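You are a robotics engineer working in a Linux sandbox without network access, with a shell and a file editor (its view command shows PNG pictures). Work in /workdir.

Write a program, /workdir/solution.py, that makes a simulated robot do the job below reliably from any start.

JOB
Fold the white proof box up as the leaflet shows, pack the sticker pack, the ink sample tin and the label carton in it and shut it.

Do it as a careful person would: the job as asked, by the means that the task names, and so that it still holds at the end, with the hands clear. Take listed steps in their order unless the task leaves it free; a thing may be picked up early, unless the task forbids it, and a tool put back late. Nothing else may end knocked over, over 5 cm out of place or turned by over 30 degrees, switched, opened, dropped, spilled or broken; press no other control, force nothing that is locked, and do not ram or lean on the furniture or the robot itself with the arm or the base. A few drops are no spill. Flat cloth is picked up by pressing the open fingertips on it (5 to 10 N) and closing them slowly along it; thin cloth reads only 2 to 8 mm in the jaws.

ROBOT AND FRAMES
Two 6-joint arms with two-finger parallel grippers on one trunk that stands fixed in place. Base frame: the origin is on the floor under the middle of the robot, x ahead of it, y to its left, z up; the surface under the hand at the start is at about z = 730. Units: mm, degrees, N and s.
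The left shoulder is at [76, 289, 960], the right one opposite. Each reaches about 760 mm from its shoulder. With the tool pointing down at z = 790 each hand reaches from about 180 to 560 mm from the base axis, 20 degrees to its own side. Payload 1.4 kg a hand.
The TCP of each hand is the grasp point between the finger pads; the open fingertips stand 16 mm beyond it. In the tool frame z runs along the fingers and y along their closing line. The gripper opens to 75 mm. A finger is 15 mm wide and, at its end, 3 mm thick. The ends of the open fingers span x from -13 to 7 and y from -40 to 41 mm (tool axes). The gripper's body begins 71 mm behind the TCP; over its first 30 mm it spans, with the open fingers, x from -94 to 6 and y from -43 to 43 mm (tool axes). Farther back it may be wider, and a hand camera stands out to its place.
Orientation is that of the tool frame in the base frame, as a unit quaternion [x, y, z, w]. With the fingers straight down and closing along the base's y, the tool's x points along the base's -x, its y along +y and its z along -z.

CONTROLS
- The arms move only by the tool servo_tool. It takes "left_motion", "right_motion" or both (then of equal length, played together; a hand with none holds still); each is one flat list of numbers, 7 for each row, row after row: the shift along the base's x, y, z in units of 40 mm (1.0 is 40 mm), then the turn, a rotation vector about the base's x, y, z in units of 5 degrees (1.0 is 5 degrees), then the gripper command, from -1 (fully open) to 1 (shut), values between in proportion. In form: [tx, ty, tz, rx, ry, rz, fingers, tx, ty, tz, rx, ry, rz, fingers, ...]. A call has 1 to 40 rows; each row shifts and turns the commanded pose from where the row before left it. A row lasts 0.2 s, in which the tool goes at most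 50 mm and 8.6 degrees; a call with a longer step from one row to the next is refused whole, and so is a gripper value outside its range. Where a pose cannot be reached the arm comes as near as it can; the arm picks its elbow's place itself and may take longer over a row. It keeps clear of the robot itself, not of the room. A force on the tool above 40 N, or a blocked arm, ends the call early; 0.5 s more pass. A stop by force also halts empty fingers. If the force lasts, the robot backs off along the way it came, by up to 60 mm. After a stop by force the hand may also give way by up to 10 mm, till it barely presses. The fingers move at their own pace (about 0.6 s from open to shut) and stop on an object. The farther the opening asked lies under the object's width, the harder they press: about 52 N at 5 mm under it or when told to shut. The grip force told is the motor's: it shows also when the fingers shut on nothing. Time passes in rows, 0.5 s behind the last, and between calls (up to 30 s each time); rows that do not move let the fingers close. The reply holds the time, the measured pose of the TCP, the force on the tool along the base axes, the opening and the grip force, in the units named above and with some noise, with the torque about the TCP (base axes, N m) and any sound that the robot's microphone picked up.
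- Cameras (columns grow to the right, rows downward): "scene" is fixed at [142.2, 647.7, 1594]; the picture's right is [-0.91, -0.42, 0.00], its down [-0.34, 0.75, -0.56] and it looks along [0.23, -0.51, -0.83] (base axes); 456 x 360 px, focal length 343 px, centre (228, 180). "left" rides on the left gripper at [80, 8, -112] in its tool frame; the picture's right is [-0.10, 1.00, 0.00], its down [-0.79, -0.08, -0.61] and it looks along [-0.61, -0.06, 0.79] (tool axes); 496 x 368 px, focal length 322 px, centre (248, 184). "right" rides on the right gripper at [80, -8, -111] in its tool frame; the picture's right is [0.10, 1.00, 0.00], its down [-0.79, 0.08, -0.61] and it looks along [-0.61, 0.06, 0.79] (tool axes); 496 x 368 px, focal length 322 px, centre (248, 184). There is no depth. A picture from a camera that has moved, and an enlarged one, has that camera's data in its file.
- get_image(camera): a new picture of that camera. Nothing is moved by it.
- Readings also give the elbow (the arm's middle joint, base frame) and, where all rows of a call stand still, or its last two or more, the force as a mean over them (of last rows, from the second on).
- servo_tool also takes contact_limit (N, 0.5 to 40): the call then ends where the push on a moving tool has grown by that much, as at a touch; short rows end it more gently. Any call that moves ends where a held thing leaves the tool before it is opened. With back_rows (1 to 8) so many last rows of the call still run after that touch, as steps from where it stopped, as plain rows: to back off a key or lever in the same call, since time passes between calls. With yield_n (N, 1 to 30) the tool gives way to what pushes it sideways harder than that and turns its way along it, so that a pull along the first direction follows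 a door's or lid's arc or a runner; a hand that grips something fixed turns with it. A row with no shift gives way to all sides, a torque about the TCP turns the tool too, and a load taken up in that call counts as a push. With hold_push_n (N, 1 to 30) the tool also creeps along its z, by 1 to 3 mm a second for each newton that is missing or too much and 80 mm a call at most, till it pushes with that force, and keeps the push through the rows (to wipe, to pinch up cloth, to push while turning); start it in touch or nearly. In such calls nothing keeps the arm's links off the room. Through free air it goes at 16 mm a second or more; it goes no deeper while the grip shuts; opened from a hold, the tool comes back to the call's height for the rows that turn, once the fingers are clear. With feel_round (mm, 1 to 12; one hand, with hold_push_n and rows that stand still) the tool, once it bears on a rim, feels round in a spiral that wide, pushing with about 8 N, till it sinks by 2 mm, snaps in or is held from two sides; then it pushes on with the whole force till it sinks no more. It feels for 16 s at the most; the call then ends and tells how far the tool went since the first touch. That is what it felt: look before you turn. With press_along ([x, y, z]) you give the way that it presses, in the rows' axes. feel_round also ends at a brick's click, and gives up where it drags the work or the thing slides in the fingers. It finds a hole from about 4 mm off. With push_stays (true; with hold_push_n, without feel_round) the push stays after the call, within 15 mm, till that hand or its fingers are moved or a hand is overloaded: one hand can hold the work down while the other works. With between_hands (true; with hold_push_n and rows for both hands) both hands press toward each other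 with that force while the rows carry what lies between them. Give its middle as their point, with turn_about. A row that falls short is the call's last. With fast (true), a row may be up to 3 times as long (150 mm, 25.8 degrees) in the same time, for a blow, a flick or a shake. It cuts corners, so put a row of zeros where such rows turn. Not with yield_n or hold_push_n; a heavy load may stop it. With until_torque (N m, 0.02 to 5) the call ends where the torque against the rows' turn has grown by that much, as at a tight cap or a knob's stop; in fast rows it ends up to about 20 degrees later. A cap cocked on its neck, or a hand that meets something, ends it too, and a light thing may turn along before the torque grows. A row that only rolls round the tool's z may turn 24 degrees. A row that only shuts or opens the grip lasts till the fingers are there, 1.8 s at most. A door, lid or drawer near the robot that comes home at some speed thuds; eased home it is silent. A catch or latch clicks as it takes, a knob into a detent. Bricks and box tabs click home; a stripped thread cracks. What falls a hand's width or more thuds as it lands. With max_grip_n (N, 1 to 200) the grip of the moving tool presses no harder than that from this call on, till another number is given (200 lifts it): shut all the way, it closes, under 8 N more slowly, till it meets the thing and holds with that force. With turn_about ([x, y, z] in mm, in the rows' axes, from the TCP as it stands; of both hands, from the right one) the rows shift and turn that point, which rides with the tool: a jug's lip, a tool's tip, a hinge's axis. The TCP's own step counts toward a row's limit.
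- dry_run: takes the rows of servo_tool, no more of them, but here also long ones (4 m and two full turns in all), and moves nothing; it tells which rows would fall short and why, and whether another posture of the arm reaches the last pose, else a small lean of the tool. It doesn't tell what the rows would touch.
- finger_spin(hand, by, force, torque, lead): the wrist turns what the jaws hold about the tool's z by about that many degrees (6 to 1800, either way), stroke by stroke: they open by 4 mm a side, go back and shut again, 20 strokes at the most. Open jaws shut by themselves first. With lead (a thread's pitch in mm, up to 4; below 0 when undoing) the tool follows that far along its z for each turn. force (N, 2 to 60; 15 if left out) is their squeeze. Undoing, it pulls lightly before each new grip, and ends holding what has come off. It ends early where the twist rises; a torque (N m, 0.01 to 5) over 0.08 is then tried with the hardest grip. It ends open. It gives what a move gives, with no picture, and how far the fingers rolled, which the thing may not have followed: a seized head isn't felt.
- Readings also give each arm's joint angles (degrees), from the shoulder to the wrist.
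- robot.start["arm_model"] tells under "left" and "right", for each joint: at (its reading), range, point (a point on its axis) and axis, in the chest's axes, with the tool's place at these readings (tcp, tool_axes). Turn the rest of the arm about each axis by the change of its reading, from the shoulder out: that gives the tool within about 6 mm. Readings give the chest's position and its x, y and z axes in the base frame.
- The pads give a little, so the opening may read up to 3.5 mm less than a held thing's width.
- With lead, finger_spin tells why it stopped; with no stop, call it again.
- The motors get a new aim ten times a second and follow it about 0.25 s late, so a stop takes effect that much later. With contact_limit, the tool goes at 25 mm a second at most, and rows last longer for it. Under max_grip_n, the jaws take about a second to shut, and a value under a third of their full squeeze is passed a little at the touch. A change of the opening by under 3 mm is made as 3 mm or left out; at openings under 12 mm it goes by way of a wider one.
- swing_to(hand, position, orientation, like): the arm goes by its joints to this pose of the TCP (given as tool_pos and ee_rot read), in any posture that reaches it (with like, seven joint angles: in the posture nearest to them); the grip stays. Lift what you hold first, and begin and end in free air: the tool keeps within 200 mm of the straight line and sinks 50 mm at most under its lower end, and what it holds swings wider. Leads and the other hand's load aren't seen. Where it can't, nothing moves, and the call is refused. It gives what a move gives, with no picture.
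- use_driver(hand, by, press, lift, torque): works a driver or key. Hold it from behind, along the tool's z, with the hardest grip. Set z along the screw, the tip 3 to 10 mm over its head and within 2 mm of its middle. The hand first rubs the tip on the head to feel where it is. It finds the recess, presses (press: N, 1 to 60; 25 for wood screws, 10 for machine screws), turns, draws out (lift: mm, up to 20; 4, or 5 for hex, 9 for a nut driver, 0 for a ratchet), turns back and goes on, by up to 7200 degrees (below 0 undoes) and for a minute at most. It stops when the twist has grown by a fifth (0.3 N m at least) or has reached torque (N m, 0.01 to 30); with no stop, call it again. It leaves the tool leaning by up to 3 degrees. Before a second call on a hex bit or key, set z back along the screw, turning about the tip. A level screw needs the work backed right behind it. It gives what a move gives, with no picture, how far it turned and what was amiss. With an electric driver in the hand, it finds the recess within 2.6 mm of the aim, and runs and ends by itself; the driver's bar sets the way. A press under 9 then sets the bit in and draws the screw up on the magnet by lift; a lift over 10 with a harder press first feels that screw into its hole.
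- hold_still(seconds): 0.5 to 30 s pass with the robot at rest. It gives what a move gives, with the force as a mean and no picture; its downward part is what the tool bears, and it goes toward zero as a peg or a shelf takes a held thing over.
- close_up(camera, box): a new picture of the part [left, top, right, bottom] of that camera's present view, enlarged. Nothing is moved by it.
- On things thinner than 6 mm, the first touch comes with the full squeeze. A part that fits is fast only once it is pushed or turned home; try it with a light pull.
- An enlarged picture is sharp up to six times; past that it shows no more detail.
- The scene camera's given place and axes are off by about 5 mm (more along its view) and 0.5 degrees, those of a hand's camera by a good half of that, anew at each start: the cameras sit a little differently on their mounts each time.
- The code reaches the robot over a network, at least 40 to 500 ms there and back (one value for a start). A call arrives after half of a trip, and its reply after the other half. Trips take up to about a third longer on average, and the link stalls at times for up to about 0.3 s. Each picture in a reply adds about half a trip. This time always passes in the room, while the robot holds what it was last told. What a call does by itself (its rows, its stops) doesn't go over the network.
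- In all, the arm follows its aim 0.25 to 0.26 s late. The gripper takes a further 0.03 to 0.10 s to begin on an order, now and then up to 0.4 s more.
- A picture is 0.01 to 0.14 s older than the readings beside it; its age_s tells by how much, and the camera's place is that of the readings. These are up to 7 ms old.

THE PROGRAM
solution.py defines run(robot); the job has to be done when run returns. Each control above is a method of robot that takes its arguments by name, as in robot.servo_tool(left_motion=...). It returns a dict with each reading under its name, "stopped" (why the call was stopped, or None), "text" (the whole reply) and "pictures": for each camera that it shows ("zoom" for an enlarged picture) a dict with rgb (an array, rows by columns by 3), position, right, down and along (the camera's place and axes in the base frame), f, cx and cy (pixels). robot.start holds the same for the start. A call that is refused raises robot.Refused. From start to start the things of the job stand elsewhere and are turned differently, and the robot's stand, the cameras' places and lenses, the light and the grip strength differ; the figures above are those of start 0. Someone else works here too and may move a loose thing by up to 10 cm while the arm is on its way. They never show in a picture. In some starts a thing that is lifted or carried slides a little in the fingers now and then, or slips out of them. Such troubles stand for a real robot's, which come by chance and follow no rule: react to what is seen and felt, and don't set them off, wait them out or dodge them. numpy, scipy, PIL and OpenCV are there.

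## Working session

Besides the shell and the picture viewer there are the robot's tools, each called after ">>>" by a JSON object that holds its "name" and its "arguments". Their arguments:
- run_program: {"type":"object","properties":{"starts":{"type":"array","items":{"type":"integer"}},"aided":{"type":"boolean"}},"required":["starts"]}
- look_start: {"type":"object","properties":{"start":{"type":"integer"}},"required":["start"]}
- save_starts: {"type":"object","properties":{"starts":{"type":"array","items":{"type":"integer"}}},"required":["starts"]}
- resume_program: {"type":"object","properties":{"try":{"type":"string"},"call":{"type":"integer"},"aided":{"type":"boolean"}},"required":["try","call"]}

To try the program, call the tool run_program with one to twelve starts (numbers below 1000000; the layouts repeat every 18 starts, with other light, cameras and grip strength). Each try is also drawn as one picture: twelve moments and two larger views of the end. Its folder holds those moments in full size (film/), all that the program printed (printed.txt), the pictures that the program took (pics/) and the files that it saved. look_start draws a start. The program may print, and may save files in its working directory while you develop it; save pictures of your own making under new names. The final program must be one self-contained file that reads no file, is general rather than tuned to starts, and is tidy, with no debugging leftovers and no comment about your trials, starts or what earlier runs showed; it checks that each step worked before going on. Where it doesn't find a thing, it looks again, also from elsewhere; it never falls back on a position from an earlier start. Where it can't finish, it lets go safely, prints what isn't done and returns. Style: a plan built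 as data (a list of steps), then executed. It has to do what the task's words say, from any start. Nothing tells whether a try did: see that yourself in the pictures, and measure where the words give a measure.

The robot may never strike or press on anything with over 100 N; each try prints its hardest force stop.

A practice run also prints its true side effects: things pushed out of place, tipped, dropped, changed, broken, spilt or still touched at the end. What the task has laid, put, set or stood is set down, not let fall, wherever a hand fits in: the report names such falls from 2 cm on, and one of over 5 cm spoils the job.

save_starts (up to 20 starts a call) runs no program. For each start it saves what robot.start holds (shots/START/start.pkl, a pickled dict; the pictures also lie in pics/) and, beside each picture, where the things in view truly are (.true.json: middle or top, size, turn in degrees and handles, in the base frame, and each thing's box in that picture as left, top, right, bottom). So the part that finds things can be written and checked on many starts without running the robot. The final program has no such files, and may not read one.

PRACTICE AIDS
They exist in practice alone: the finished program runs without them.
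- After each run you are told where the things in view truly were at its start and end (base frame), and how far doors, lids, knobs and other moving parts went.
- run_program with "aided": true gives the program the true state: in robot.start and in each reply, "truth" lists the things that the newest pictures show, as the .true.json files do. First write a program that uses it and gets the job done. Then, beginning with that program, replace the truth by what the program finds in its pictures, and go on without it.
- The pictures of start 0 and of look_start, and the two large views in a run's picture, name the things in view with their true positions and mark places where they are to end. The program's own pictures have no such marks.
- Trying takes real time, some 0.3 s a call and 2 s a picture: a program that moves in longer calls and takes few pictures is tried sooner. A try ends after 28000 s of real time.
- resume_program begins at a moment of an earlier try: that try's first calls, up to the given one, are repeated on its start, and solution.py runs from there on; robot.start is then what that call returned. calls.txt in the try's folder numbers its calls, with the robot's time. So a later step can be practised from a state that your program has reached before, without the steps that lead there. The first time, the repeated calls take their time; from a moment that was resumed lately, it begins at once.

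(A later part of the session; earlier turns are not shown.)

```bash
cd /workdir && cat src/5_hands.py src/4b_survey.py
```

```text
# ---------------------------------------------------------------- moving the hands

OPEN = 75
STOPPED = 'the commanded pose is now the measured one'
CRUISE = 72      # the fingertips' height over the table on their way
DOWN = np.diag([-1., 1, -1])
INWARD, FORWARD = np.eye(6)[:2]     # turns of the two joints at the shoulder
PARK = {'left': [(290, 480, 900), (230, 520, 900), (150, 530, 900)], 'right': [(300, -330, 930)]}
BALLS = np.array([      # what the robot keeps clear of itself: link, middle and radius; the hand's in the tool frame
    (5, -3, 0, 0, 20), (5, -20, 0, -45, 24), *((5, x, y, -64, 14) for x in (-86, -44, -2) for y in (-55, 55)), (5, -92, 0, -92, 15),
    (5, 88, 0, -122, 16), (5, 45, 0, -120, 14), (5, -44, 0, -110, 28), (5, -45, 0, -158, 33),
    (4, 5, 0, -25, 33), (4, 3, 0, 29, 35), (3, 52, 0, 67, 33), (3, 20, 0, 5, 47), (3, 0, 0, 0, 48),
    (2, 205, 0, 65, 39), (2, 160, 0, 57, 37), (2, 115, 0, 57, 38), (2, 61, 0, 46, 50), (2, 0, 0, 0, 52),
    *((1, 0, 0, z, 46) for z in (200, 150, 100, 50, 0)), (0, 0, 0, -10, 50)])
HAND, LIMB, UPPER = BALLS[:, 0] == 5, np.isin(BALLS[:, 0], (2, 3, 4)), BALLS[:, 0] < 2
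NOBODY = np.zeros((0, 4))
BLOCKS = np.array([[(-94, -43, -101), (6, 43, -71)], [(-80, -38, -200), (-8, 38, -101)],
                   [(0, -12, -125), (70, 12, -100)], [(62, -24, -140), (106, 24, -98)]], float)
WITH_FINGERS = np.r_[BLOCKS, [[(-13, -43, -71), (7, 43, 16)]]]
CORNERS = np.array([c for low, high in BLOCKS for c in product(*zip(low, high))])


def fingers(tilt=0, lean=0, flip=1):
    """Tool axes in a crease's frame: fingers down, closing across the crease, leaned along it, then tilted inward."""
    return turn(Y, -tilt) @ turn(X, lean) @ np.array([flip * Y, flip * X, -Z]).T


def spheres(arm, q):
    """Balls that cover the hand and its arm."""
    T, points, turns = arm.chain.links(q)
    points[5], turns[5] = T.p, T.R
    return np.c_[points[BALLS[:, 0]] + np.einsum('nij,nj->ni', turns[BALLS[:, 0]], BALLS[:, 1:4]), BALLS[:, 4]]


def occupied(arm):
    """The same where the arm is, and where it aims."""
    return np.r_[spheres(arm, arm.q), spheres(arm, arm.chain.solve(arm.command)[0])]


def silhouette(arm, other):
    """Balls within which a hand's camera may see the robot."""
    digits = [(*T((x, side * (hand.opening / 2 + y), z)), r) for hand in (arm, other) for T in [hand.true()] for side in (1, -1)
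              for x, y, z, r in ((-3, 0, 8, 17), (-10, 5, -16, 26), (-20, 10, -44, 36), (-35, 18, -72, 52))]
    return np.r_[digits, spheres(other, other.q) + (0, 0, 0, 30), [(90, y, 860, 95) for y in range(-420, 421, 70)]]


def gap(A, B):
    return (cdist(A[:, :3], B[:, :3]) - A[:, 3:] - B[:, 3:].sum(1)).min(initial=999)


def body_gap(balls):
    """How far an arm keeps from the trunk, and its hand from its own shoulder."""
    outside = np.maximum(np.abs(balls[~UPPER, :3] - (64, 0, 830)) - (100, 426, 34), 0)
    return min((np.linalg.norm(outside, axis=1) - balls[~UPPER, 3]).min() - 8, gap(balls[HAND], balls[UPPER]))


def room(T, points, blocks=BLOCKS):
    """How far the hand's body and camera keep from the table and from these points."""
    local = T.inv()(points)[:, None]
    outside = np.linalg.norm(np.maximum(np.maximum(blocks[:, 0] - local, local - blocks[:, 1]), 0), axis=2)
    return min(outside.min(initial=99), T(CORNERS)[:, 2].min() - TABLE)


def lowest(T):
    return T(np.r_[CORNERS, [tip(1, OPEN), tip(-1, OPEN)]])[:, 2].min() - TABLE


def risen(arm, T, by, way=Z):
    """A tool frame, moved up by so much or as far as the arm reaches."""
    least = min(4, body_gap(spheres(arm, arm.solve(T)[0])))
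    for U in (T.shifted(rise * way) for rise in np.arange(by, 0, -12)):
        q, margin = arm.solve(U)
        if margin > 1 and body_gap(spheres(arm, q)) > least:
            return U
    return T


def aims(arm, poses, press):
    """The joints' aims while the hand presses down at the lowest of these tool frames."""
    heights = [T(tip())[2] for T in poses]
    return [arm.pressing(arm.solve(T)[0], press) for T, z in zip(poses, heights) if press and z < min(heights) + 35]


def touch(T):
    """Ways that bring the fingertips into light touch at a tool frame, so that they do not skid once they press."""
    return Way(T.shifted(-5 * Z), speed=10), Way(rows=2)


def between(postures, step):
    """The postures on the way from the first of these through the others, at most so many degrees apart."""
    return [q for a, b in zip(postures, postures[1:]) for q in np.linspace(a, b, 2 + int(np.abs(b - a).max() / step))[1:]]


def flat(rows):
    return [float(x) for row in rows for x in row]


# What a hand has to reach: the options, each option's tool frames and cost, the panels that it may touch, and how hard it presses down.
Reach = namedtuple('Reach', 'arm options poses cost but press', defaults=[(), 0])


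def action(steps):
    """An action first yields what its hand has to reach, and goes on with the option that is chosen."""
    @wraps(steps)
    def do(self, *args):
        running = steps(self, *args)
        with suppress(StopIteration):
            self.chosen = self.choose(next(running))
            running.send(self.chosen)
    do.reach = lambda self, *args: next(steps(self, *args))
    return do


class Hands:
    """Both arms: playing motions, and choosing poses that they reach."""

    def __init__(self, robot):
        self.robot = robot
        self.left, self.right = self.arms = [Arm(robot.start, hand) for hand in ('left', 'right')]
        self.box, self.things, self.sounds = Box((420, 100, 0)), np.zeros((0, 3)), ''
        self.chosen, self.failed = None, []     # the option that was last chosen, and those that have led nowhere
        self.shunned = []                       # places of the box where a step has failed
        self.edge, self.wall = 0, 630       # where the table begins (x), and how far to the left it is known to be free (y)

    def other(self, arm):
        return self.left if arm is self.right else self.right

    def read(self, reply):
        self.sounds += ''.join(re.findall('heard:.*', reply['text']))
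        for arm in self.arms:
            arm.read(reply)
        return reply['text']

    def play(self, *parts, **options):
        """Runs (arm, ways) pairs together; tells whether they ran to their end."""
        aims = {arm: arm.command for arm, _ in parts}
        rows = {arm: arm.rows(ways) for arm, ways in parts}
        n = max(map(len, rows.values()))
        rows = {arm: r + [[0] * 6 + r[-1][6:]] * (n - len(r)) for arm, r in rows.items()}
        for i in range(0, n, 40):
            text = self.read(self.robot.servo_tool(**{arm.hand + '_motion': flat(r[i:i + 40]) for arm, r in rows.items()}, **options))
            short = re.search(r'out of reach.*?row (\d+)', text)
            if STOPPED in text:
                holding = [(arm, Way(arm.true(arm.goal), push=arm.push)) for arm in self.arms if arm.push and arm not in rows]
                for arm in self.arms:
                    self.anchor(arm)
                for arm, way in holding:
                    self.move(arm, way)
                return False
            if short:
                for arm in rows:
                    arm.lose(aims[arm], rows[arm][:i + int(short[1])])
                return False
        return True

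    def move(self, arm, *ways, **options):
        return self.play((arm, ways), **options)

    def wait(self, seconds):
        self.read(self.robot.hold_still(seconds=seconds))

    def settle(self, arm, T, tolerance, tries=3, gain=.8):
        """Aims farther as long as the fingertips fall short of a tool frame."""
        for _ in range(tries):
            if arm.miss(T) < tolerance:
                break
            arm.insist(gain)
            self.move(arm, Way(T, push=arm.push, speed=10))

    def track(self, arm, T, width=None, tolerance=2.5, push=(), **options):
        """Goes to a tool frame against a load that is not known."""
        self.move(arm, Way(T, width, push, speed=10), **options)
        self.settle(arm, T, tolerance)

    def over(self, arm, T, margin=0, cruise=CRUISE):
        """Tool frames from above the hand to above T, between which the joints take it clear of all things and of the other arm."""
        points, beside = np.r_[self.box.raised(), self.things], occupied(self.other(arm))

        def clearance(q):
            F, balls = arm.true(q), spheres(arm, q)
            return min(lowest(F) - cruise + 20, room(F, points, WITH_FINGERS), min(gap(balls, beside), self.elbow_room(balls, points)) - margin)
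        for height, lift, away in sorted(product(range(cruise, 200, 40), range(0, 33, 8), (0, 12, 24)), key=lambda way: np.dot(way, (1, 6, 4))):
            q0, q1 = (arm.solve(risen(arm, F, height - lowest(F)))[0] for F in (arm.true(), T))
            detour = -lift * FORWARD - away * INWARD
            stops = [q0, q0 + detour, q1 + detour, q1] if lift or away else [q0, q1]
            ends = [(q, clearance(q)) for q in (q0, q1)]
            if all(clearance(q) > min(12, *(free + np.linalg.norm(q - end) - 2 for end, free in ends)) for q in between(stops, 4)):
                return [arm.true(q) for q in stops]
        raise OutOfReach(f'the {arm.hand} hand finds no free way')

    def anchor(self, arm):
        """Sets the robot's aim anew where a stop has left it in doubt."""
        T = arm.told
        arm.resync(True)
        with suppress(self.robot.Refused):
            text = self.read(self.robot.swing_to(hand=arm.hand, position=flat([T.p]), orientation=flat([Rot.from_matrix(T.R).as_quat()]),
                                                 like=flat([np.insert(arm.q, 2, 0)])))
            arm.lost = STOPPED in text

    def travel(self, arm, T, width=None, tolerance=.8, cruise=CRUISE):
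        """Up, over the box and down to a tool frame."""
        for margin in (0, 0, 15, 30):
            first, *stops = self.over(arm, T, margin, cruise)
            arm.extra[:] = 0
            if arm.lost:
                self.move(arm, Way(first, speed=30))
                self.anchor(arm)
            if self.move(arm, Way(first, speed=30), *(Way(F, width, speed=36, by_joints=True) for F in stops), Way(T)):
                arm.lost |= arm.miss(T) > 9
                return self.settle(arm, T, tolerance)
        raise Trouble(f'the {arm.hand} hand is held up on its way')

    def park(self, arm):
        points = np.r_[self.box.raised(), self.things]
        T = max((Frame(place, DOWN) for place in PARK[arm.hand]), key=lambda T: min(40, room(T, points, WITH_FINGERS)))
        if arm.miss(T) > 40:
            try:
                self.travel(arm, T, tolerance=40)
            except OutOfReach:
                self.move(arm, Way(risen(arm, arm.true(), 240 - lowest(arm.true()))))
                self.travel(arm, T, tolerance=40)

    def let_go(self, arm, width=None):
        """Eases off, opens the fingers, and draws back along them."""
        arm.extra[:] = 0
        T = arm.true()
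        self.move(arm, Way(T, rows=2), Way(T, width, rows=1 if width is None else 4), max_grip_n=45)
        up = max((risen(arm, T, 72, way) for way in (-1.25 * T.R[:, 2], .9 * Z)), key=lambda U: np.linalg.norm(U.p - T.p))
        if not self.move(arm, Way(up)):
            self.move(arm, Way(up))
        self.settle(arm, up, 8)

    def elbow_room(self, balls, points):
        """How far an arm keeps from the robot's body and the wall, and its wrist and forearm from these points."""
        return min(body_gap(balls), self.wall - (balls[:, 1] + balls[:, 3]).max(), gap(balls[LIMB], points))

    def ease(self, arm, poses, points, beside, press=0):
        """How comfortably an arm takes these tool frames: degrees from joint limits, or millimetres from things and from these balls."""
        worst, postures = 12, []
        for T in poses:
            q, margin = arm.solve(T)
            x, _, z = T(tip())
            worst = min(worst, margin, x - self.edge + 12 if z < TABLE + 7 else 99)
            if worst < 0:
                return worst - 20
            postures.append(q)
        worst = min(worst, *(room(T, points) - 3 for T in poses))
        for i, q in enumerate(postures + aims(arm, poses, press)):
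            if worst > 0:
                balls = spheres(arm, q)
                worst = min(worst, self.elbow_room(balls, points if i < len(poses) else NOBODY) / 2, gap(balls, beside) / 2 - 2)
        return worst

    def passes(self, arm, poses, press=0):
        """Asks the robot whether it would go over to these tool frames and through them."""
        try:
            stops = [arm.solve(T)[0] for T in self.over(arm, poses[0])]
            work = stops[-1:] + [arm.solve(T)[0] for T in poses]
            rows, last = [], arm.command
            for q in stops[:1] + between(stops, 25) + between(work, 100) + aims(arm, poses, press):
                T = arm.chain.links(q)[0]
                rows.append([*(T.p - last.p) / 40, *rotvec(T.R @ last.R.T) / 5, 0])
                last = T
            return 'would fall short' not in self.robot.dry_run(**{arm.hand + '_motion': flat(rows)})['text']
        except (OutOfReach, self.robot.Refused):
            return False

    def rated(self, reach, beside):
        """Each option with its ease."""
        points = np.r_[self.box.raised(reach.but), self.things]
        return ((option, self.ease(reach.arm, reach.poses(*option), points, beside, reach.press)) for option in reach.options)

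    def feasible(self, reach, beside=NOBODY):
        return any(ease > 1.5 for _, ease in self.rated(reach, beside))

    def ranked(self, reach, beside):
        """The options whose tool frames can be taken, the best first."""
        costs = {option: reach.cost(*option) - ease + 6 * self.failed.count(option) for option, ease in self.rated(reach, beside) if ease > .5}
        return sorted(costs, key=costs.get)

    def choose(self, reach):
        for option in self.ranked(reach, occupied(self.other(reach.arm)))[:12]:
            if self.passes(reach.arm, reach.poses(*option), reach.press):
                return option
        raise OutOfReach(f'the {reach.arm.hand} hand does not reach')

    def swept(self, act, arm, *args):
        """For each of the best ways to do an action, balls that cover the arm throughout it."""
        reach = act.reach(self, arm, *args)
        return [np.concatenate([spheres(arm, arm.solve(T)[0]) for T in reach.poses(*option)]) for option in self.ranked(reach, NOBODY)[:3]]
# ---------------------------------------------------------------- seeing the table and what stands on it

BOARD_FLOOR, BOARD_RIM = TABLE + 9, TABLE + 15
LEAFLET_HEIGHT, LEAFLET_LEAN = 270, 14
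Item = namedtuple('Item', 'length width height hues saturation grip spot')     # a round one is as wide as long
ITEMS = {
    'sticker pack': Item(80, 50, 20, (41, 70), .55, 12, (-34, 28)),
    'ink sample tin': Item(52, 52, 28, (-25, 12), .3, 14, (44, 26)),
    'label carton': Item(75, 45, 26, (195, 245), .35, 7, (10, -31)),
}


def near_blank(box, points):
    local = box.frame().inv()(points)
    return np.any([panel_at(local + 8 * vec(cos(a), sin(a), 0)) != 255 for a in range(0, 360, 45)], axis=0)


def edge_profiles(box, pictures, fans, signed):
    """For each point of these fans of lines on the table: how many pictures show an edge along the line through it."""
    profiles = np.zeros(fans.shape[:-1], np.float32)
    for picture in pictures:
        for profile, lines in zip(profiles, fans):
            profile += picture.evidence(lines[..., None, :], lines[0, 1] - lines[0, 0], np.array(signed), 3)
    return profiles * [~near_blank(box, lines) for lines in fans]


def fan(xs, y, yaws, half, step):
    """Lines on the table through each x at this y, for each of these turns from the y axis."""
    return np.float32([vec(0, y, TABLE) + xs[:, None, None] * X + np.arange(-half, half, step)[:, None] * (turn(Z, yaw) @ Y) for yaw in yaws])


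def table_edge(box, pictures):
    """How far ahead of the robot the table begins; where the trunk hides that, the table is known only under the blank's floor."""
    xs = np.arange(100, box.pose[0] - 60, 1.5)
    scores = edge_profiles(box, pictures, fan(xs, 105, np.linspace(-.9, .9, 5), 455, 8), False).sum(2).max(0)
    return xs[scores.argmax()] if scores.max() > 30 else box.pose[0] - 110


def leaflet_points(box, pictures, board):
    """Points on the face of the leaflet, which stands behind the blank and leans back."""
    yaws = np.arange(-30, 30.1, .75)
    lines = fan(np.arange(box.pose[0] + 110, 860, 2), 100, yaws, 440, 10)
    profiles = edge_profiles(box, pictures, lines, True) * (cKDTree(board[:, :2]).query(lines[..., :2], distance_upper_bound=18)[0] > 18)
    scores = uniform_filter1d(profiles, 36, axis=2).max(2)
    best = np.unravel_index(scores.argmax(), scores.shape)
    score, yaw, line, profile = scores[best], yaws[best[0]], lines[best], profiles[best]
    total = np.cumsum(profile - .15 * score)
    first, last = np.unravel_index(np.triu(total - total[:, None]).argmax(), (len(total),) * 2)
    if score < 1 or np.linalg.norm(line[last] - line[first]) < 330:
        return None
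    up = turn(Z, yaw) @ vec(sin(LEAFLET_LEAN), 0, cos(LEAFLET_LEAN))
    return np.concatenate([line[max(first - 1, 0):last + 4:3] + h * up for h in np.arange(0, LEAFLET_HEIGHT + 1, 30)])


def colours(picture):
    """Hue, saturation and value, with the camera's colour cast taken out."""
    rgb = picture.rgb.astype(np.float32)
    cast = np.median(rgb[picture.clear > 0], axis=0)
    return cv2.split(cv2.cvtColor(cv2.GaussianBlur(rgb / cast, (0, 0), .8), cv2.COLOR_RGB2HSV))


def blobs(mask):
    """The outlines of a mask's patches, the largest first."""
    outlines = cv2.findContours(np.uint8(mask), cv2.RETR_EXTERNAL, cv2.CHAIN_APPROX_NONE)[0]
    return [outline[:, 0] for outline in sorted(outlines, key=cv2.contourArea, reverse=True)]


def board_points(pictures, edge):
    """Points round the board on which the things lie."""
    grid = np.dstack(np.meshgrid(np.arange(edge - 20, 900, 3), np.arange(-600, 700, 3), BOARD_FLOOR))
    votes = 0
    for picture in pictures:
        _, saturation, value = colours(picture)
        votes = votes + sample(np.float32(np.where(saturation > .28, 1, -1) * (value > .4)), np.clip(picture.pixels(grid), -9, 999))
    for blob in blobs(tidy(votes > 0, 5, -7))[:1]:
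        corners = cv2.boxPoints(cv2.minAreaRect(np.float32(grid[blob[:, 1], blob[:, 0], :2])))
        if 25000 < cv2.contourArea(corners) < 70000:
            return np.insert(along_edges(corners.astype(float), 15), 2, BOARD_RIM, axis=1)


def item_corners(name, place):
    """The corners of an item that stands at x, y, z, turned by an angle."""
    length, width, height = ITEMS[name][:3]
    ring = [(a * length / 2, b * width / 2) for a, b in ((1, 1), (-1, 1), (-1, -1), (1, -1))] if width < length else [
        (length / 2 * cos(a), length / 2 * sin(a)) for a in range(0, 360, 15)]
    x, y, z, yaw = place
    return planar(x, y, yaw, z)([(*corner, z) for z in (height, 0) for corner in ring])


def finger_room(name, items, turned):
    """How far to stand each finger off an item, so that it goes down between that and its neighbours."""
    x, y, z, yaw = items[name]
    points = np.concatenate([along_edges(item_corners(*item), 4) for item in items.items()])
    along, across, _ = planar(x, y, yaw + turned, z).inv()(points).T
    gaps = [(side * across - ITEMS[name].width / 2)[np.abs(along) < 14] for side in (1, -1)]
    return np.clip([gap[gap > 1].min(initial=99) / 2 - 2 for gap in gaps], 2.5, 8)


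def find_item(name, picture, floor):
    """Where an item stands, from its coloured outline, and by how many millimetres that outline misses where it is in plain view."""
    height, (low, high), least = ITEMS[name][2:5]
    hue, saturation, value = colours(picture)
    ways, found = np.array([(cos(a), sin(a)) for a in range(0, 360, 15)]).T, []
    for rim in blobs(tidy(((hue - low) % 360 < high - low) & (saturation > least) & (value > .2), -3, 7))[:3]:
        extent, ends = (rim @ ways).max(0) + .8, rim[(rim @ ways).argmax(0)]
        plain = picture.clear[ends[:, 1], ends[:, 0]] > 0
        ray = picture.camera.R @ np.r_[((rim.min(0) + rim.max(0)) / 2 - picture.centre) / picture.f, 1]
        depth = (floor + height / 2 - picture.camera.p[2]) / min(ray[2], -.1)

        def misfit(x):
            beyond = ((picture.pixels(item_corners(name, (*x[:2], floor, x[2]))) @ ways).max(0) - extent) * depth / picture.f
            return np.where(plain, beyond, np.minimum(beyond, 0))
        for yaw in (0, 45, 90, 135) if len(rim) > 50 and plain.mean() > .55 else ():
            fit = least_squares(misfit, np.r_[(picture.camera.p + depth * ray)[:2], yaw], loss='soft_l1')
            found.append((np.insert(fit.x, 2, floor), np.abs(fit.fun).sum() / plain.sum()))
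    return min(found, key=lambda f: f[1], default=(None, np.inf))
```

```bash
cd /workdir && cat src/7_folding.py src/8b_packing.py
```

```text
# ---------------------------------------------------------------- folding

SPRING = .59    # the share of its deepest fold that a crease keeps
ALONG = {'side': (-40, -20, 0, 20, 40), 'wall': (-15, 0, 15), 'wing': (-20, 0, 20), 'flap': (-20, 0, 20)}
SIDES = ['left side', 'right side']
EARS = ['left back ear', 'right back ear', 'left front ear', 'right front ear']
FRONT = ['front wall', 'wall top', 'inner wall']
TRAY = dict.fromkeys(SIDES + EARS[2:] + FRONT, 90)
PRESSES = [(4, 0, 20), (14, 0, 20), (26, 12, 20), (28, 0, 20), (6, 0, 45), (32, 13, 20), (34, 0, 45), (34, 15, 20), (34, 0, 45)]   # push, opening, pinch
PINCHED = 10.5  # the opening at which the front wall, an ear and the inner wall lie close


def corner_drop(lean):
    """How far a leaning finger's corner stands out under the middle of its end."""
    return 5 * abs(sin(lean))


class Folder(Eyes):
    """Moving the blank, and folding its panels."""

    @action
    def slide(self, arm, pose):
        """Presses on the box's floor with the open fingertips and slides it to a place, without turning it."""
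        pose = np.r_[pose[:2], self.box.pose[2]]

        def grips(yaw, lean):
            return [F * placed(turn(Z, yaw) @ fingers(0, lean), (3 + corner_drop(lean)) * Z) for F in (self.box.frame(), planar(*pose))]
        T0, T1 = grips(*(yield Reach(arm, product(range(0, 360, 30), range(-30, 31, 15)), grips, lambda yaw, lean: .2 * abs(lean), press=14)))
        down = [(tip(), -14 * Z)]
        drag = [(tip(), -14 * Z + 6 * (T1.p - T0.p) / (10 + np.linalg.norm(T1.p - T0.p)))]
        self.travel(arm, T0.shifted(20 * Z), OPEN, tolerance=3)
        self.move(arm, *touch(T0), Way(T0, push=down), Way(T0, push=drag), Way(T1, push=drag, speed=12), Way(T1, push=drag, rows=3))
        T = arm.true()
        self.move(arm, Way(T, push=down, rows=2), Way(T, rows=1), Way(T.shifted(45 * Z)))
        self.box = self.box.moved(pose)

    def handles(self):
        return [name for name in SIDES if self.box.angle[name] > 55]

    @action
    def carry(self, arm, pose):
        """Takes a standing side by its faces, and slides and turns the box to a place."""
        def grip(box, side, along, flip, lean, r=32):
            angle = box.angle[SIDES[side]]
            return box.crease(SIDES[side]) * placed(fingers(angle - 90, lean, flip), vec(r * cos(angle), along, MID + r * sin(angle)))

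        def poses(*how):
            return [grip(box, *how, r) for box in (self.box, self.box.moved(pose)) for r in (70, 32)]
        options = product(map(SIDES.index, self.handles()), (0, -25, 25), (1, -1), (0, -20, 20))
        above, T0, after, T1 = poses(*(yield Reach(arm, options, poses, lambda side, along, flip, lean: .1 * (abs(along) + abs(lean)))))
        self.travel(arm, above, 26, tolerance=2)
        self.move(arm, Way(T0, speed=15), Way(None, 0, rows=5), max_grip_n=30)
        drag = [(tip(), 2 * (T1.p - T0.p) / (3 + np.linalg.norm(T1.p - T0.p)))]
        self.move(arm, Way(T1.shifted(Z), push=drag, speed=12), Way(None, push=drag, rows=2), Way(None, rows=1), Way(None, 24, rows=4), Way(after))
        self.box = self.box.moved(pose)

    @action
    def hold(self, arm, spots, work):
        """Presses the blank down at one of these spots with the shut fingertips, well clear of the other hand's work."""
        def pose(u, v, yaw, lean, z=2):
            return self.box.frame() * placed(turn(Z, yaw) @ fingers(0, lean), vec(u, v, z + corner_drop(lean)))

        @lru_cache(maxsize=None)
        def clearances(*how):
            q = arm.solve(pose(*how))[0]
            balls = np.r_[spheres(arm, q), spheres(arm, arm.pressing(q, 16))]
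            return [gap(balls, other) for other in swept]
        swept, backed = self.swept(*work), [spot for spot in spots if self.box.frame()((*spot, 0))[0] > self.edge + 15]
        options = ((*spot, *how) for spot in backed for how in product(range(0, 360, 30), range(-40, 41, 20)))
        options = (how for how in options if arm.solve(pose(*how))[1] > 0 and max(clearances(*how), default=0) > 12)
        how = yield Reach(arm, options, lambda *how: [pose(*how), pose(*how, 70)],
                          lambda *how: .05 * abs(how[3]) - .4 * max(min(60, free) - 12 * i for i, free in enumerate(clearances(*how))), press=16)
        self.travel(arm, pose(*how, 15), 0, tolerance=3)
        self.move(arm, *touch(pose(*how)), Way(pose(*how), push=[(tip(), -16 * Z)]))

    @action
    def ratchet(self, arm, name, top):
        """One finger holds the blank down inside a crease, the other bites the panel's edge, and the hand tips over."""
        C, length, now = self.box.crease(name), HINGES[name][3], max(0, self.box.angle[name])
        first, last = (length * cis(a) + 7 for a in (now, top))
        span, tilts = first.real, {min(np.angle(last / first, True), t) for t in (52, 46, 40)}
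        press, grip = 26 - 4 * (now > 12), (13, 11, 15)[len(self.failed) % 3]

        def pose(along, flip, w, tilt, z=2):
            return C * placed(fingers(tilt, 0, flip), vec(-7, along, z), tip(-flip, w))

        def poses(along, flip, most):
            return [*(pose(along, flip, span, t) for t in (most, 0, most / 2)), pose(along, flip, span + 8, 0, 60)]

        def cost(along, flip, most):
            return .02 * abs(along) + .05 * arm.load(arm.solve(pose(along, flip, length, 25))[0], vec(0, 0, -20, 0, 0, 0))[1] - .8 * most
        along, flip, most = yield Reach(arm, product(ALONG[name[-4:]], (1, -1), tilts), poses, cost, [name], 25)
        at = partial(pose, along, flip)

        def way(w, tilt, ask, down, lift=0, pull=0, **timing):
            return Way(at(w, tilt), ask, [(tip(-flip, w), -down * Z), (tip(flip, w), lift * Z - pull * C.R[:, 0])], **timing)
        self.travel(arm, at(span + 9, -3, 14 + length * sin(now)), span + 9, tolerance=1.2)
        self.move(arm, *touch(at(span + 9, -3)), way(span + 9, -3, span + 9, press - 7, -6))
        self.move(arm, way(span, -3, span - 22, press - 7, -6, 2, rows=9), max_grip_n=grip)
        for tilts in ((0, 3, 6), (10, 14), (18, 22), np.linspace(22, max(22, most), 6)[1:]):
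            ways = [way(span - .15 * max(0, t - 22), t, span - 22, press - .15 * max(0, t - 22), min(t - 2, 3), 2, rows=3) for t in tilts]
            if not self.move(arm, *ways, max_grip_n=grip) or (now < 12 and arm.opening < span - 19):
                break
        else:
            self.wait(6)
        w = min(arm.opening + 25, OPEN)
        self.move(arm, way(w, tilts[-1], w, 16, rows=3), way(w, 6, w, 6, speed=14), Way(at(w, 6, 4)), Way(at(w, 6, 16 + length)), max_grip_n=45)

    @action
    def roll(self, arm, name, top):
        """Takes a standing panel by its faces and bends it over."""
        C, now = self.box.crease(name), self.box.angle[name]
        start, end = max(now, 75), min(88, SPRING * top + 8)

        def pose(along, flip, angle, r=10):
            return C * placed(fingers(angle - 90, 0, flip), vec(r * cos(angle), along, MID + r * sin(angle)))

        def poses(along, flip, most):
            return [*(pose(along, flip, a) for a in np.linspace(most, start, 3)), pose(along, flip, start, 60)]
        along, flip, top = yield Reach(arm, product(ALONG[name[-4:]], (1, -1), {min(top, t) for t in range(128, 153, 3)}), poses,
                                       lambda along, flip, most: .02 * abs(along) - most, [name], 10)
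        at, w = partial(pose, along, flip), 26 + 2 * HINGES[name][3] * sin(start - now)
        self.travel(arm, at(start, 55), w, tolerance=1.5)
        self.move(arm, Way(at(start, 10 + w / 2 * cos(start)), speed=15), Way(at(start), 0, rows=6), max_grip_n=45)
        self.move(arm, *[Way(at(start + f * (top - start)), push=[(tip(), -(3 + 7 * f) * Z)], twist=-.6 * f * C.R[:, 1], rows=1) for f in np.linspace(0, 1, 30)])
        self.wait(12)
        self.move(arm, *[Way(at(a), rows=1) for a in np.linspace(top, end, 16)], Way(None, 30, rows=3), Way(at(end, 60)))

    @action
    def lay(self, arm, name, top):
        """One finger holds the blank down well inside a crease while the other closes on the standing panel and lays it over."""
        C, length, now = self.box.crease(name), HINGES[name][3], self.box.angle[name]
        foot, path = -min(OPEN - 8 - length * cos(now), length + 4), []
        for angle in np.linspace(now, top, 9):
            spot = (.68 * length - 2j) * cis(angle) - foot
            tilt = np.angle(spot, True)
            path.append((angle, max(abs(spot), length * cos(angle - tilt) - foot * cos(tilt)), tilt))

        def pose(along, flip, w, tilt, z=2):
            return C * placed(fingers(tilt, 0, flip), vec(foot, along, z), tip(-flip, w))

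        def cost(along, flip):
            return .02 * abs(along) + .05 * arm.load(arm.solve(pose(along, flip, length, 25))[0], vec(0, 0, -20, 0, 0, 0))[1]
        along, flip = yield Reach(arm, product(ALONG[name[-4:]], (1, -1)), lambda *how: [pose(*how, OPEN, 1, 60), *(pose(*how, *p[1:]) for p in path[::-3])],
                                  cost, [name], 24)
        at = partial(pose, along, flip)

        def way(w, tilt, down=0, **timing):
            return Way(at(w, tilt), w, [(tip(-flip, w), -20 * Z), (tip(flip, w), -down * Z)], **timing)
        self.travel(arm, at(OPEN, 1, 14 + length * sin(now)), OPEN, tolerance=1.5)
        self.move(arm, *touch(at(OPEN, 1)), way(OPEN, 1))
        self.move(arm, way(OPEN, .6 * path[0][2]), *[way(w, tilt, max(0, -6 * cos(a)), rows=3) for a, w, tilt in path], max_grip_n=45)
        self.wait(10)
        self.move(arm, way(min(arm.opening + 25, OPEN), path[-1][2], rows=3), way(OPEN, 4, speed=14), Way(at(OPEN, 4, 4)), Way(at(OPEN, 4, 16 + length)))

    @action
    def roll_ear(self, arm, name):
        """Takes an upright ear by its faces and turns it round its crease."""
        side, at, out, _ = HINGES[name]
        outward, start, top = np.sign(at[0]), self.box.angle[name], 158 if 'back' in name else 152

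        def pose(flip, lean, wall, angle, up=0):
            R = np.array([np.cross(flip * Z, -outward * X), flip * Z, -outward * X]).T @ turn(Y, lean)
            return self.box.bent({side: wall, name: angle}).panel(name) * placed(R, vec(outward * (117 + up), at[1] + 40 * out[1], MID))

        def poses(*how):
            return [pose(*how, start, 50), *(pose(*how, a) for a in np.linspace(start, top, 5)), pose(*how, 86, 50)]
        how = yield Reach(arm, product((1, -1), (0, -10, 10, -20, 20), (84, 88)), poses, lambda flip, lean, wall: .2 * abs(lean) + .3 * (wall - 84))
        self.travel(arm, pose(*how, start, 36), 40, tolerance=2)
        self.move(arm, Way(pose(*how, start), speed=15))
        self.move(arm, Way(None, 0, rows=4), max_grip_n=24)
        self.bounds[name] = (-33, 120)
        self.move(arm, *[Way(pose(*how, a), rows=1) for a in np.linspace(start, top, 23)[1:]])
        self.wait(15)
        self.move(arm, *[Way(pose(*how, a), rows=1) for a in np.linspace(top, 86, 11)[1:]], Way(None, 24, rows=3), Way(pose(*how, 86, 50)))

    def at_front(self, lean, flip, spot, w, tilt):
        """The tool frame whose inner fingertip is at a spot: (out from the front wall's crease) + 1j * (up)."""
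        lean *= np.clip((70 - spot.real) / 70, 0, 1)
        return self.box.crease('front wall') * placed(fingers(tilt, lean, flip), vec(spot.real, -40, spot.imag + corner_drop(lean)), tip(-flip, w))

    def follow_front(self, arm, how, path):
        """Leads the inner fingertip through spots, each with the opening, the hand's tilt and the finger's push."""
        for spot, w, tilt, push in path:
            T = self.at_front(*how, spot, w, tilt)
            force = [(tip(-how[1], w), self.box.crease('front wall').R @ vec(push.real, 0, push.imag))]
            self.move(arm, Way(T, w, force, speed=8), Way(T, w, force, rows=1), max_grip_n=45)
            self.settle(arm, T, 6, gain=.5)
        arm.extra[:] = 0

    @action
    def lift_front(self, arm):
        """Gets the shut fingertips under the front wall, and pushes it up against the ears."""
        edge = max(58, self.box.crease('front wall').inv()(self.box.panel('inner wall')((0, -192.6, 0)))[0])
        path = [(edge + 14 + 4j, 0, -42, 0), (edge - 9 + 4j, 0, -42, 0), (56 + 9j, 0, -42, -3 + 2j)]
        path += [(MID * 1j + 44 * cis(wall), 0, wall / 4 - 50, 6j * cis(wall)) for wall in (30, 50, 72, 94)]
        how = yield Reach(arm, product((0, 15, 30), (1, -1)), lambda *how: [self.at_front(*how, *p[:3]) for p in path[::2]], lambda lean, flip: .1 * lean)
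        self.travel(arm, self.at_front(*how, *path[0][:3]), 0, tolerance=1.5)
        self.follow_front(arm, how, path[1:])
        self.wait(6)
        self.move(arm, *(Way(self.at_front(*how, spot, 0, -38), speed=12) for spot in (30 + 36j, 70 + 36j, 100 + 60j)))

    def front_spot(self, arm):
        """Where the fingertips are: out from the front wall's crease, and up."""
        return self.box.crease('front wall').inv()(arm.true()(tip()))[[0, 2]]

    @action
    def roll_front(self, arm):
        """Folds the inner wall over the ears with one finger, while the other keeps the front wall up, and pinches both walls together."""
        now, bent = self.box.angle['front wall'], max(20, self.box.angle['wall top'] + self.box.angle['inner wall'] + 6)
        path = []
        for wall, bend in [*((wall, bent) for wall in np.linspace(now, 90, 4)), *((90, bend) for bend in np.arange(164, bent + 6, -16)[::-1])]:
            spot = MID * 1j + 50.1 * cis(wall) + 6.7 * cis(wall + bend / 4) + (min(40, 34 + bend / 15, 12 + .45 * bend) - 1j) * cis(wall + bend)
            span = MID * 1j + (min(30, spot.imag) - 6j) * cis(wall) - spot
            push = (2 + min(3, bend / 25)) * (wall - now) / (90 - now) * cis(wall + bend + 90)
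            path.append((spot, 60 if wall < 89 else min(60, abs(span)), max(-36, np.angle(span, True)), push))
        above, pinch = (path[0][0] + 32 * cis(max(0, now + bent - 90)), *path[0][1:3]), (-9 + 14j, 10, 0)

        def leaves_room(how):
            q, margin = arm.solve(self.at_front(*how, *pinch))
            return margin > 0 and self.feasible(Folder.press_top.reach(self, self.other(arm), arm), spheres(arm, q) + (0, 0, 0, 4))
        how = yield Reach(arm, filter(leaves_room, ((20, 1), (20, -1), (30, -1))),
                          lambda *how: [self.at_front(*how, *p[:3]) for p in (above, *path[:-1:2], path[-1], pinch)], lambda lean, flip: .1 * lean, FRONT)
        self.travel(arm, self.at_front(*how, *above), above[1], tolerance=1.5)
        self.follow_front(arm, how, path)
        T = self.at_front(*how, *pinch)
        self.move(arm, Way(T, 0, rows=8), max_grip_n=20)
        for tries_left in (3, 2, 1, 0):     # opening and shutting under a push works the fingers down the walls
            self.move(arm, Way(T, 0, rows=6), max_grip_n=45)
            if self.front_spot(arm)[1] < 26 or arm.opening < 6 or not tries_left:
                break
            self.move(arm, Way(T, push=[(tip(), -12 * Z)]), Way(T, 26, [(tip(), -12 * Z)], rows=5), Way(T, 0, [(tip(), -12 * Z)], rows=5), max_grip_n=45)
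        self.move(arm, Way(arm.true(), 0, rows=3), max_grip_n=20)

    @action
    def press_top(self, arm, other):
        """Presses on the front wall's top while the other hand eases and tightens its pinch, so that the inner wall's tabs go down into their slots."""
        def pose(along, yaw, lean, tilt, z, out=-5):
            return self.box.crease('front wall') * placed(turn(Y, -tilt) @ turn(X, lean) @ turn(Z, yaw) @ fingers(), vec(out, along, z))
        how = yield Reach(arm, product((68, 78), (60, 90, 120, 240, 270, 300), (-30, -20, -10, 0), (0, 10, 20, 30)),
                          lambda *how: [pose(*how, 80), pose(*how, 52)],
                          lambda along, yaw, lean, tilt: .1 * (along + abs(yaw % 180 - 90) + abs(tilt - 10)), FRONT, 30)
        pinch, out = other.true(), -5
        for _ in range(4):
            self.travel(arm, pose(*how, 75, out), 0, tolerance=2)
            self.track(arm, pose(*how, 62, out), tolerance=1)
            arm.extra[:] = 0
            for force, w, grip in PRESSES:
                self.move(arm, Way(pose(*how, 54, out), push=[(tip(), -force * Z)], speed=4))
                aside, height = self.front_spot(arm)
                if height < 46 - force / 3 or self.clicked():
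                    break
                self.move(other, Way(pinch, w, rows=8), max_grip_n=grip)
            if self.clicked():
                self.wait(3)
            self.let_go(arm)
            if self.clicked():
                return
            self.move(other, Way(pinch, 0, rows=8), max_grip_n=20)
            out += 4 * np.sign(out - aside)

    def clicked(self):
        return self.sounds.count('click') >= 2
# ---------------------------------------------------------------- packing

def grasp(place, turned, lean, tilt):
    """The tool frame that takes an item across its width."""
    x, y, z, yaw = place
    height = 3 + corner_drop(lean) + 10 * cos(lean) + 26 * abs(sin(tilt))
    return planar(x, y, yaw, z) * placed(turn(Z, 90 + turned) @ fingers(tilt, lean), height * Z, tip() - 10 * Z)


def backed(T, by):
    return T.shifted(-by * T.R[:, 2])


class Packer(Closer):
    """Finding the items and laying them in the box."""

    def inside(self, place):
        return np.abs(self.box.frame().inv()(place[:3])[:2]).max() < 72

    def spot_item(self, name, picture, most=2.5):
        """Notes where an item is, if this picture shows it well enough."""
        place, miss = find_item(name, picture, self.items[name][2])
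        if place is not None and np.linalg.norm(place[:2] - self.items[name][:2]) > 20:
            on_board = cv2.pointPolygonTest(np.float32(self.board[:, :2]), tuple(map(float, place[:2])), True) > -15
            place, miss = find_item(name, picture, BOARD_FLOOR if on_board else TABLE + 3 * self.inside(place))
        if miss < most:
            self.items[name] = place
            self.list_things()
        return miss < most

    def seek_item(self, name):
        """Looks for an item where it was, then in the box and over the table."""
        x, y = self.items[name][:2]
        for spot, distance in (((x, y), 280), ((x, y), 420), (self.box.pose[:2], 350), *((spot, 400) for spot in BESIDE)):
            with suppress(OutOfReach):
                if self.spot_item(name, self.peer(self.right, vec(*spot, TABLE), distance, width=OPEN), 3.5):
                    return
        raise Trouble(f'the {name} is not to be seen')

    @action
    def transfer(self, arm, name):
        """Takes an item and sets it down in the box; gives up where it is not where it was seen or is not held."""
        item, seen, B = ITEMS[name], self.items[name], self.box.frame()

        def grips(turned, lean, tilt, spun):
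            goal = (*B((*item.spot, 3)), self.box.pose[2] + spun - turned)
            return grasp(self.items[name], turned, lean, tilt), grasp(goal, turned, lean, tilt)

        def poses(*how):
            take, put = grips(*how)
            return [backed(take, 70), take.shifted(60 * Z), take, put.shifted(80 * Z), put]

        def cost(turned, lean, tilt, spun):
            return .15 * abs(lean) + abs(tilt) - 2 * finger_room(name, self.items, turned).min()

        def holds():
            return abs(arm.opening - item.width) < 7
        turns = (0, 180) if item.width < item.length else range(0, 360, 30)
        how = yield Reach(arm, product(turns, range(-40, 41, 10), (0, -8, 8), (0, 180)), poses, cost)
        self.travel(arm, backed(grips(*how)[0], 70), OPEN, tolerance=3)
        self.wait(.5)
        picture = self.shoot(arm)
        spotted = {other: self.spot_item(other, picture) for other in self.items}
        if not spotted[name] or np.linalg.norm(self.items[name][:2] - seen[:2]) > 20:
            return
        self.items[name][3] = seen[3] + wrap(2 * (self.items[name][3] - seen[3])) / 2 * (item.width < item.length)
        (take, put), laid = grips(*how), np.r_[B((*item.spot, 3)), self.box.pose[2]]
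        spare = finger_room(name, self.items, how[0])
        take = take.shifted((spare[0] - spare[1]) / 2 * take.R[:, 1])
        self.track(arm, backed(take, 44), item.width + spare.sum(), 1.2, max_grip_n=item.grip)
        self.move(arm, Way(take, speed=8), Way(take, rows=2))
        if arm.miss(take) < 10:
            self.move(arm, Way(None, 0, rows=10))
        else:
            self.failed.append(how)
        if holds():
            self.move(arm, Way(take.shifted(25 * Z), speed=8))
        if holds():
            try:
                self.travel(arm, put.shifted(36 * Z), tolerance=1.5, cruise=CRUISE + 20)
            except (Trouble, self.robot.Refused):
                self.failed.append(how)
                put, laid = take, self.items[name]
                self.travel(arm, put.shifted(25 * Z), tolerance=3, cruise=CRUISE + 20)
        if holds():
            self.move(arm, Way(put.shifted(5 * Z), speed=10), Way(put, speed=3), Way(put, push=[(tip(), -1.5 * Z)], rows=4))
            self.items[name] = laid
        T = arm.true(arm.goal)
        self.move(arm, Way(T, item.width + 14, rows=4), Way(T.shifted(70 * Z), speed=12))

    @action
    def draw_near(self, arm, name):
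        """Hooks the shut fingertips behind an item and draws it along the board toward the shoulder."""
        place = self.items[name]
        home, along = unit((arm.chain.points[0] - place[:3]) * (1, 1, 0)), np.linalg.svd(self.board - self.board.mean(0))[2][0]
        way = unit(along * (along @ home) + home / 10)
        hook = place[:3] + (((item_corners(name, place) - place[:3]) @ way).min() - 10) * way + (ITEMS[name].height - 7) * Z

        def poses(yaw, lean):
            T = placed(from_rotvec(lean * np.cross(Z, home)) @ turn(Z, yaw) @ DOWN, hook)
            return [T.shifted(by) for by in (25 * Z, 0, 75 * way)]
        above, T0, T1 = poses(*(yield Reach(arm, product((-60, -30, 30, 60), range(0, 61, 3)), poses, lambda yaw, lean: .5 * lean)))
        self.travel(arm, above, 0, tolerance=1.5)
        self.move(arm, Way(T0, speed=6), Way(T0, rows=2), Way(T1, speed=5), Way(T1, rows=2), Way(T1.shifted(50 * Z), speed=12))
        place[:3] += 60 * way
```

```bash
cd /workdir && cat dev/x_all2.py dev/s.sh dev/x_all.py; ls runs | tail -30
```

```text
def run(robot): drive(P,robot,go)
def old_hold(self, arm):
    path = [(-80, 90), (-80, 53), (-125, 95), (-64, 85)]
    self.front = yield Reach(arm, product((90, 270), (-55, -50)), lambda *how: [self.midline(*how, *p) for p in path], lambda yaw, lean: .2 * lean)
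    for v in (-77, -73):
        T = self.midline(*self.front, v, 55)
        self.travel(arm, T.shifted(9 * Z), 0, tolerance=1.5)
        self.move(arm, Way(T, speed=8), *touch(T), Way(T, push=[(tip(), -12 * Z)]))
        if arm.miss(T) < 20:
            return
        self.let_go(arm)
old_hold.__qualname__='Closer.hold_front'
def go(j,tap):
    settle,let_go,spot,wait,hold,lower,sight_lid=Job.settle,Job.let_go,Job.spot_item,Job.wait,Job.hold_front,Job.lower_lid,Job.sight_lid
    first=tap.truth['white proof box']['centre'] if 'white proof box' in tap.truth else (0,0)
    def where(j):
        B=j.box.frame().inv(); l,r=j.arms
        return f"{B(l.true()(tip(-1,l.opening)))[1:]}{B(l.true()(tip(1,l.opening)))[1:]} R{B(r.true()(tip()))[1:]} w{r.opening} lid{j.box.angle['lid']:.0f}"
    def settle2(j,arm,*p,**k):
        settle(j,arm,*p,**k)
        if k.get('gain')==.5 and sys._getframe(2).f_code.co_name=='roll_front':
            C=j.box.crease('front wall').inv(); T=arm.true(); a,b=sorted((C(T(tip(s,arm.opening)))[[0,2]] for s in(1,-1)),key=lambda p:p[0])
            truth(j,tap,j.right,f'{a}{b} m{arm.miss(p[0]):.0f}','FW WT IW LS LFE')
        if k.get('gain')==.6 or sys._getframe(2).f_code.co_name=='lower_lid' and sys._getframe(1).f_code.co_name=='track': truth(j,tap,j.right,where(j),'BW LID FL')
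    def let_go2(j,arm,*p):
        if sys._getframe(1).f_code.co_name in('lock_front','press_top') and arm is j.left and j.box.angle['front wall']>30: truth(j,tap,j.right,f'w{j.right.opening} z{j.front_spot(j.right)[1]:.0f} c{j.sounds.count("click")}','FW WT IW LS')
        let_go(j,arm,*p)
    def spot2(j,name,*p):
        r=spot(j,name,*p); t=tap.truth.get(name) if name in tap.fresh else None
        c=None if t is None else np.array(t.get('middle',t.get('centre')))[:2]+j.gauge[:2]
        if r: tap.say('  spot',tap.n,name[:5],r,j.items[name],'' if c is None else f'err{j.items[name][:2]-c} in{j.box.frame().inv()((*c,0))[:2]}')
        return r
    def wait2(j,s):
        wait(j,s)
        if sys._getframe(1).f_code.co_name in('swing_lid','lower_lid'): truth(j,tap,j.right,where(j),'BW LID FL')
    count=[0]
    def hold2(j,arm):
        count[0]+=1; box=j.box; off=0
        if count[0]==1 and abs(first[0]-504)<2: tap.say('  OLD HOLD'); action(old_hold)(j,arm)
        else:
            if count[0]==1: off=(-5,0,5)[int(first[0])%3]
            j.box=box.moved((*box.frame()((0,off,0))[:2],box.pose[2])); hold(j,arm); j.box=box
        truth(j,tap,j.right,f'HOLD off{off} {j.front} '+where(j),'BW LID FL')
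    hold2.reach=hold.reach
    def sight2(j,arm,angle):
        try: sight_lid(j,arm,angle)
        finally: truth(j,tap,j.right,f'SIGHT felt{angle:.0f} '+where(j),'BW LID FL')
    Job.wait,Job.hold_front,Job.sight_lid=wait2,hold2,sight2
    Job.settle,Job.let_go,Job.spot_item=settle2,let_go2,spot2
    steps(P,j,tap,0)
#!/bin/bash
# s.sh RUNDIR FROMSTEP N   short log from the end of a step on
awk -v s="$2" 'f{print} $1=="==" && $4==s{f=1}' /workdir/runs/$1/log.txt | grep -v "^    \|^  File\|^Traceback\|^$\|^~\|^\^" | sed 's/  */ /g; s/\[ /[/g; s/ p[0-9]*-/ p/; s/; the commanded pose is now the measured one//; s/ (the readings are from after the stop)//; s/ t[0-9][0-9]* / /; s/ e\[[^]]*\]//; s/stopped in row [0-9]* //; s/the force on the tool passed its limit at//; s/\.[0-9]* / /g' | grep -v "held thing left" | cut -c1-${W:-120} | head -${3:-40}
def run(robot): drive(P,robot,go)
def go(j,tap):
    settle,let_go,transfer,spot=Job.settle,Job.let_go,Job.transfer,Job.spot_item
    def where(j):
        B=j.box.frame().inv(); l,r=j.arms
        return f"{B(l.true()(tip(-1,l.opening)))[1:]}{B(l.true()(tip(1,l.opening)))[1:]} R{B(r.true()(tip()))[1:]} lid{j.box.angle['lid']:.0f}"
    def settle2(j,arm,*p,**k):
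        settle(j,arm,*p,**k)
        if k.get('gain')==.5 and sys._getframe(2).f_code.co_name=='roll_front':
            C=j.box.crease('front wall').inv(); T=arm.true(); a,b=sorted((C(T(tip(s,arm.opening)))[[0,2]] for s in(1,-1)),key=lambda p:p[0])
            truth(j,tap,j.right,f'{a}{b} m{arm.miss(p[0]):.0f}','FW WT IW LS LFE')
        if k.get('gain')==.6: truth(j,tap,j.right,where(j),'BW LID FL')
    def let_go2(j,arm,*p):
        if sys._getframe(1).f_code.co_name in('lock_front','press_top') and arm is j.left and j.box.angle['front wall']>30: truth(j,tap,j.right,f'w{j.right.opening} z{j.front_spot(j.right)[1]:.0f} c{j.sounds.count("click")}','FW WT IW LS')
        let_go(j,arm,*p)
    def spot2(j,name,*p):
        r=spot(j,name,*p); t=tap.truth.get(name) if name in tap.fresh else None
        c=None if t is None else np.array(t.get('middle',t.get('centre')))[:2]+j.gauge[:2]
        tap.say('  spot',tap.n,name[:5],r,j.items[name],'' if c is None else f'e{j.items[name][:2]-c} in{j.box.frame().inv()((*c,0))[:2]}'); return r
    wait=Job.wait
    def wait2(j,s):
        wait(j,s)
        if sys._getframe(1).f_code.co_name=='swing_lid': truth(j,tap,j.right,where(j),'BW LID FL')
    Job.wait=wait2
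    Job.settle,Job.let_go,Job.spot_item=settle2,let_go2,spot2
    steps(P,j,tap,0)
106_start70
106_start76
107_start70
107_start76
107_start94
108_start76
109_start120
109_start121
109_start122
109_start123
109_start124
109_start125
109_start126
109_start127
109_start128
109_start129
109_start130
109_start131
110_start129
110_start132
110_start133
110_start134
110_start135
110_start136
110_start137
110_start138
110_start141
110_start142
110_start146
110_start147
```

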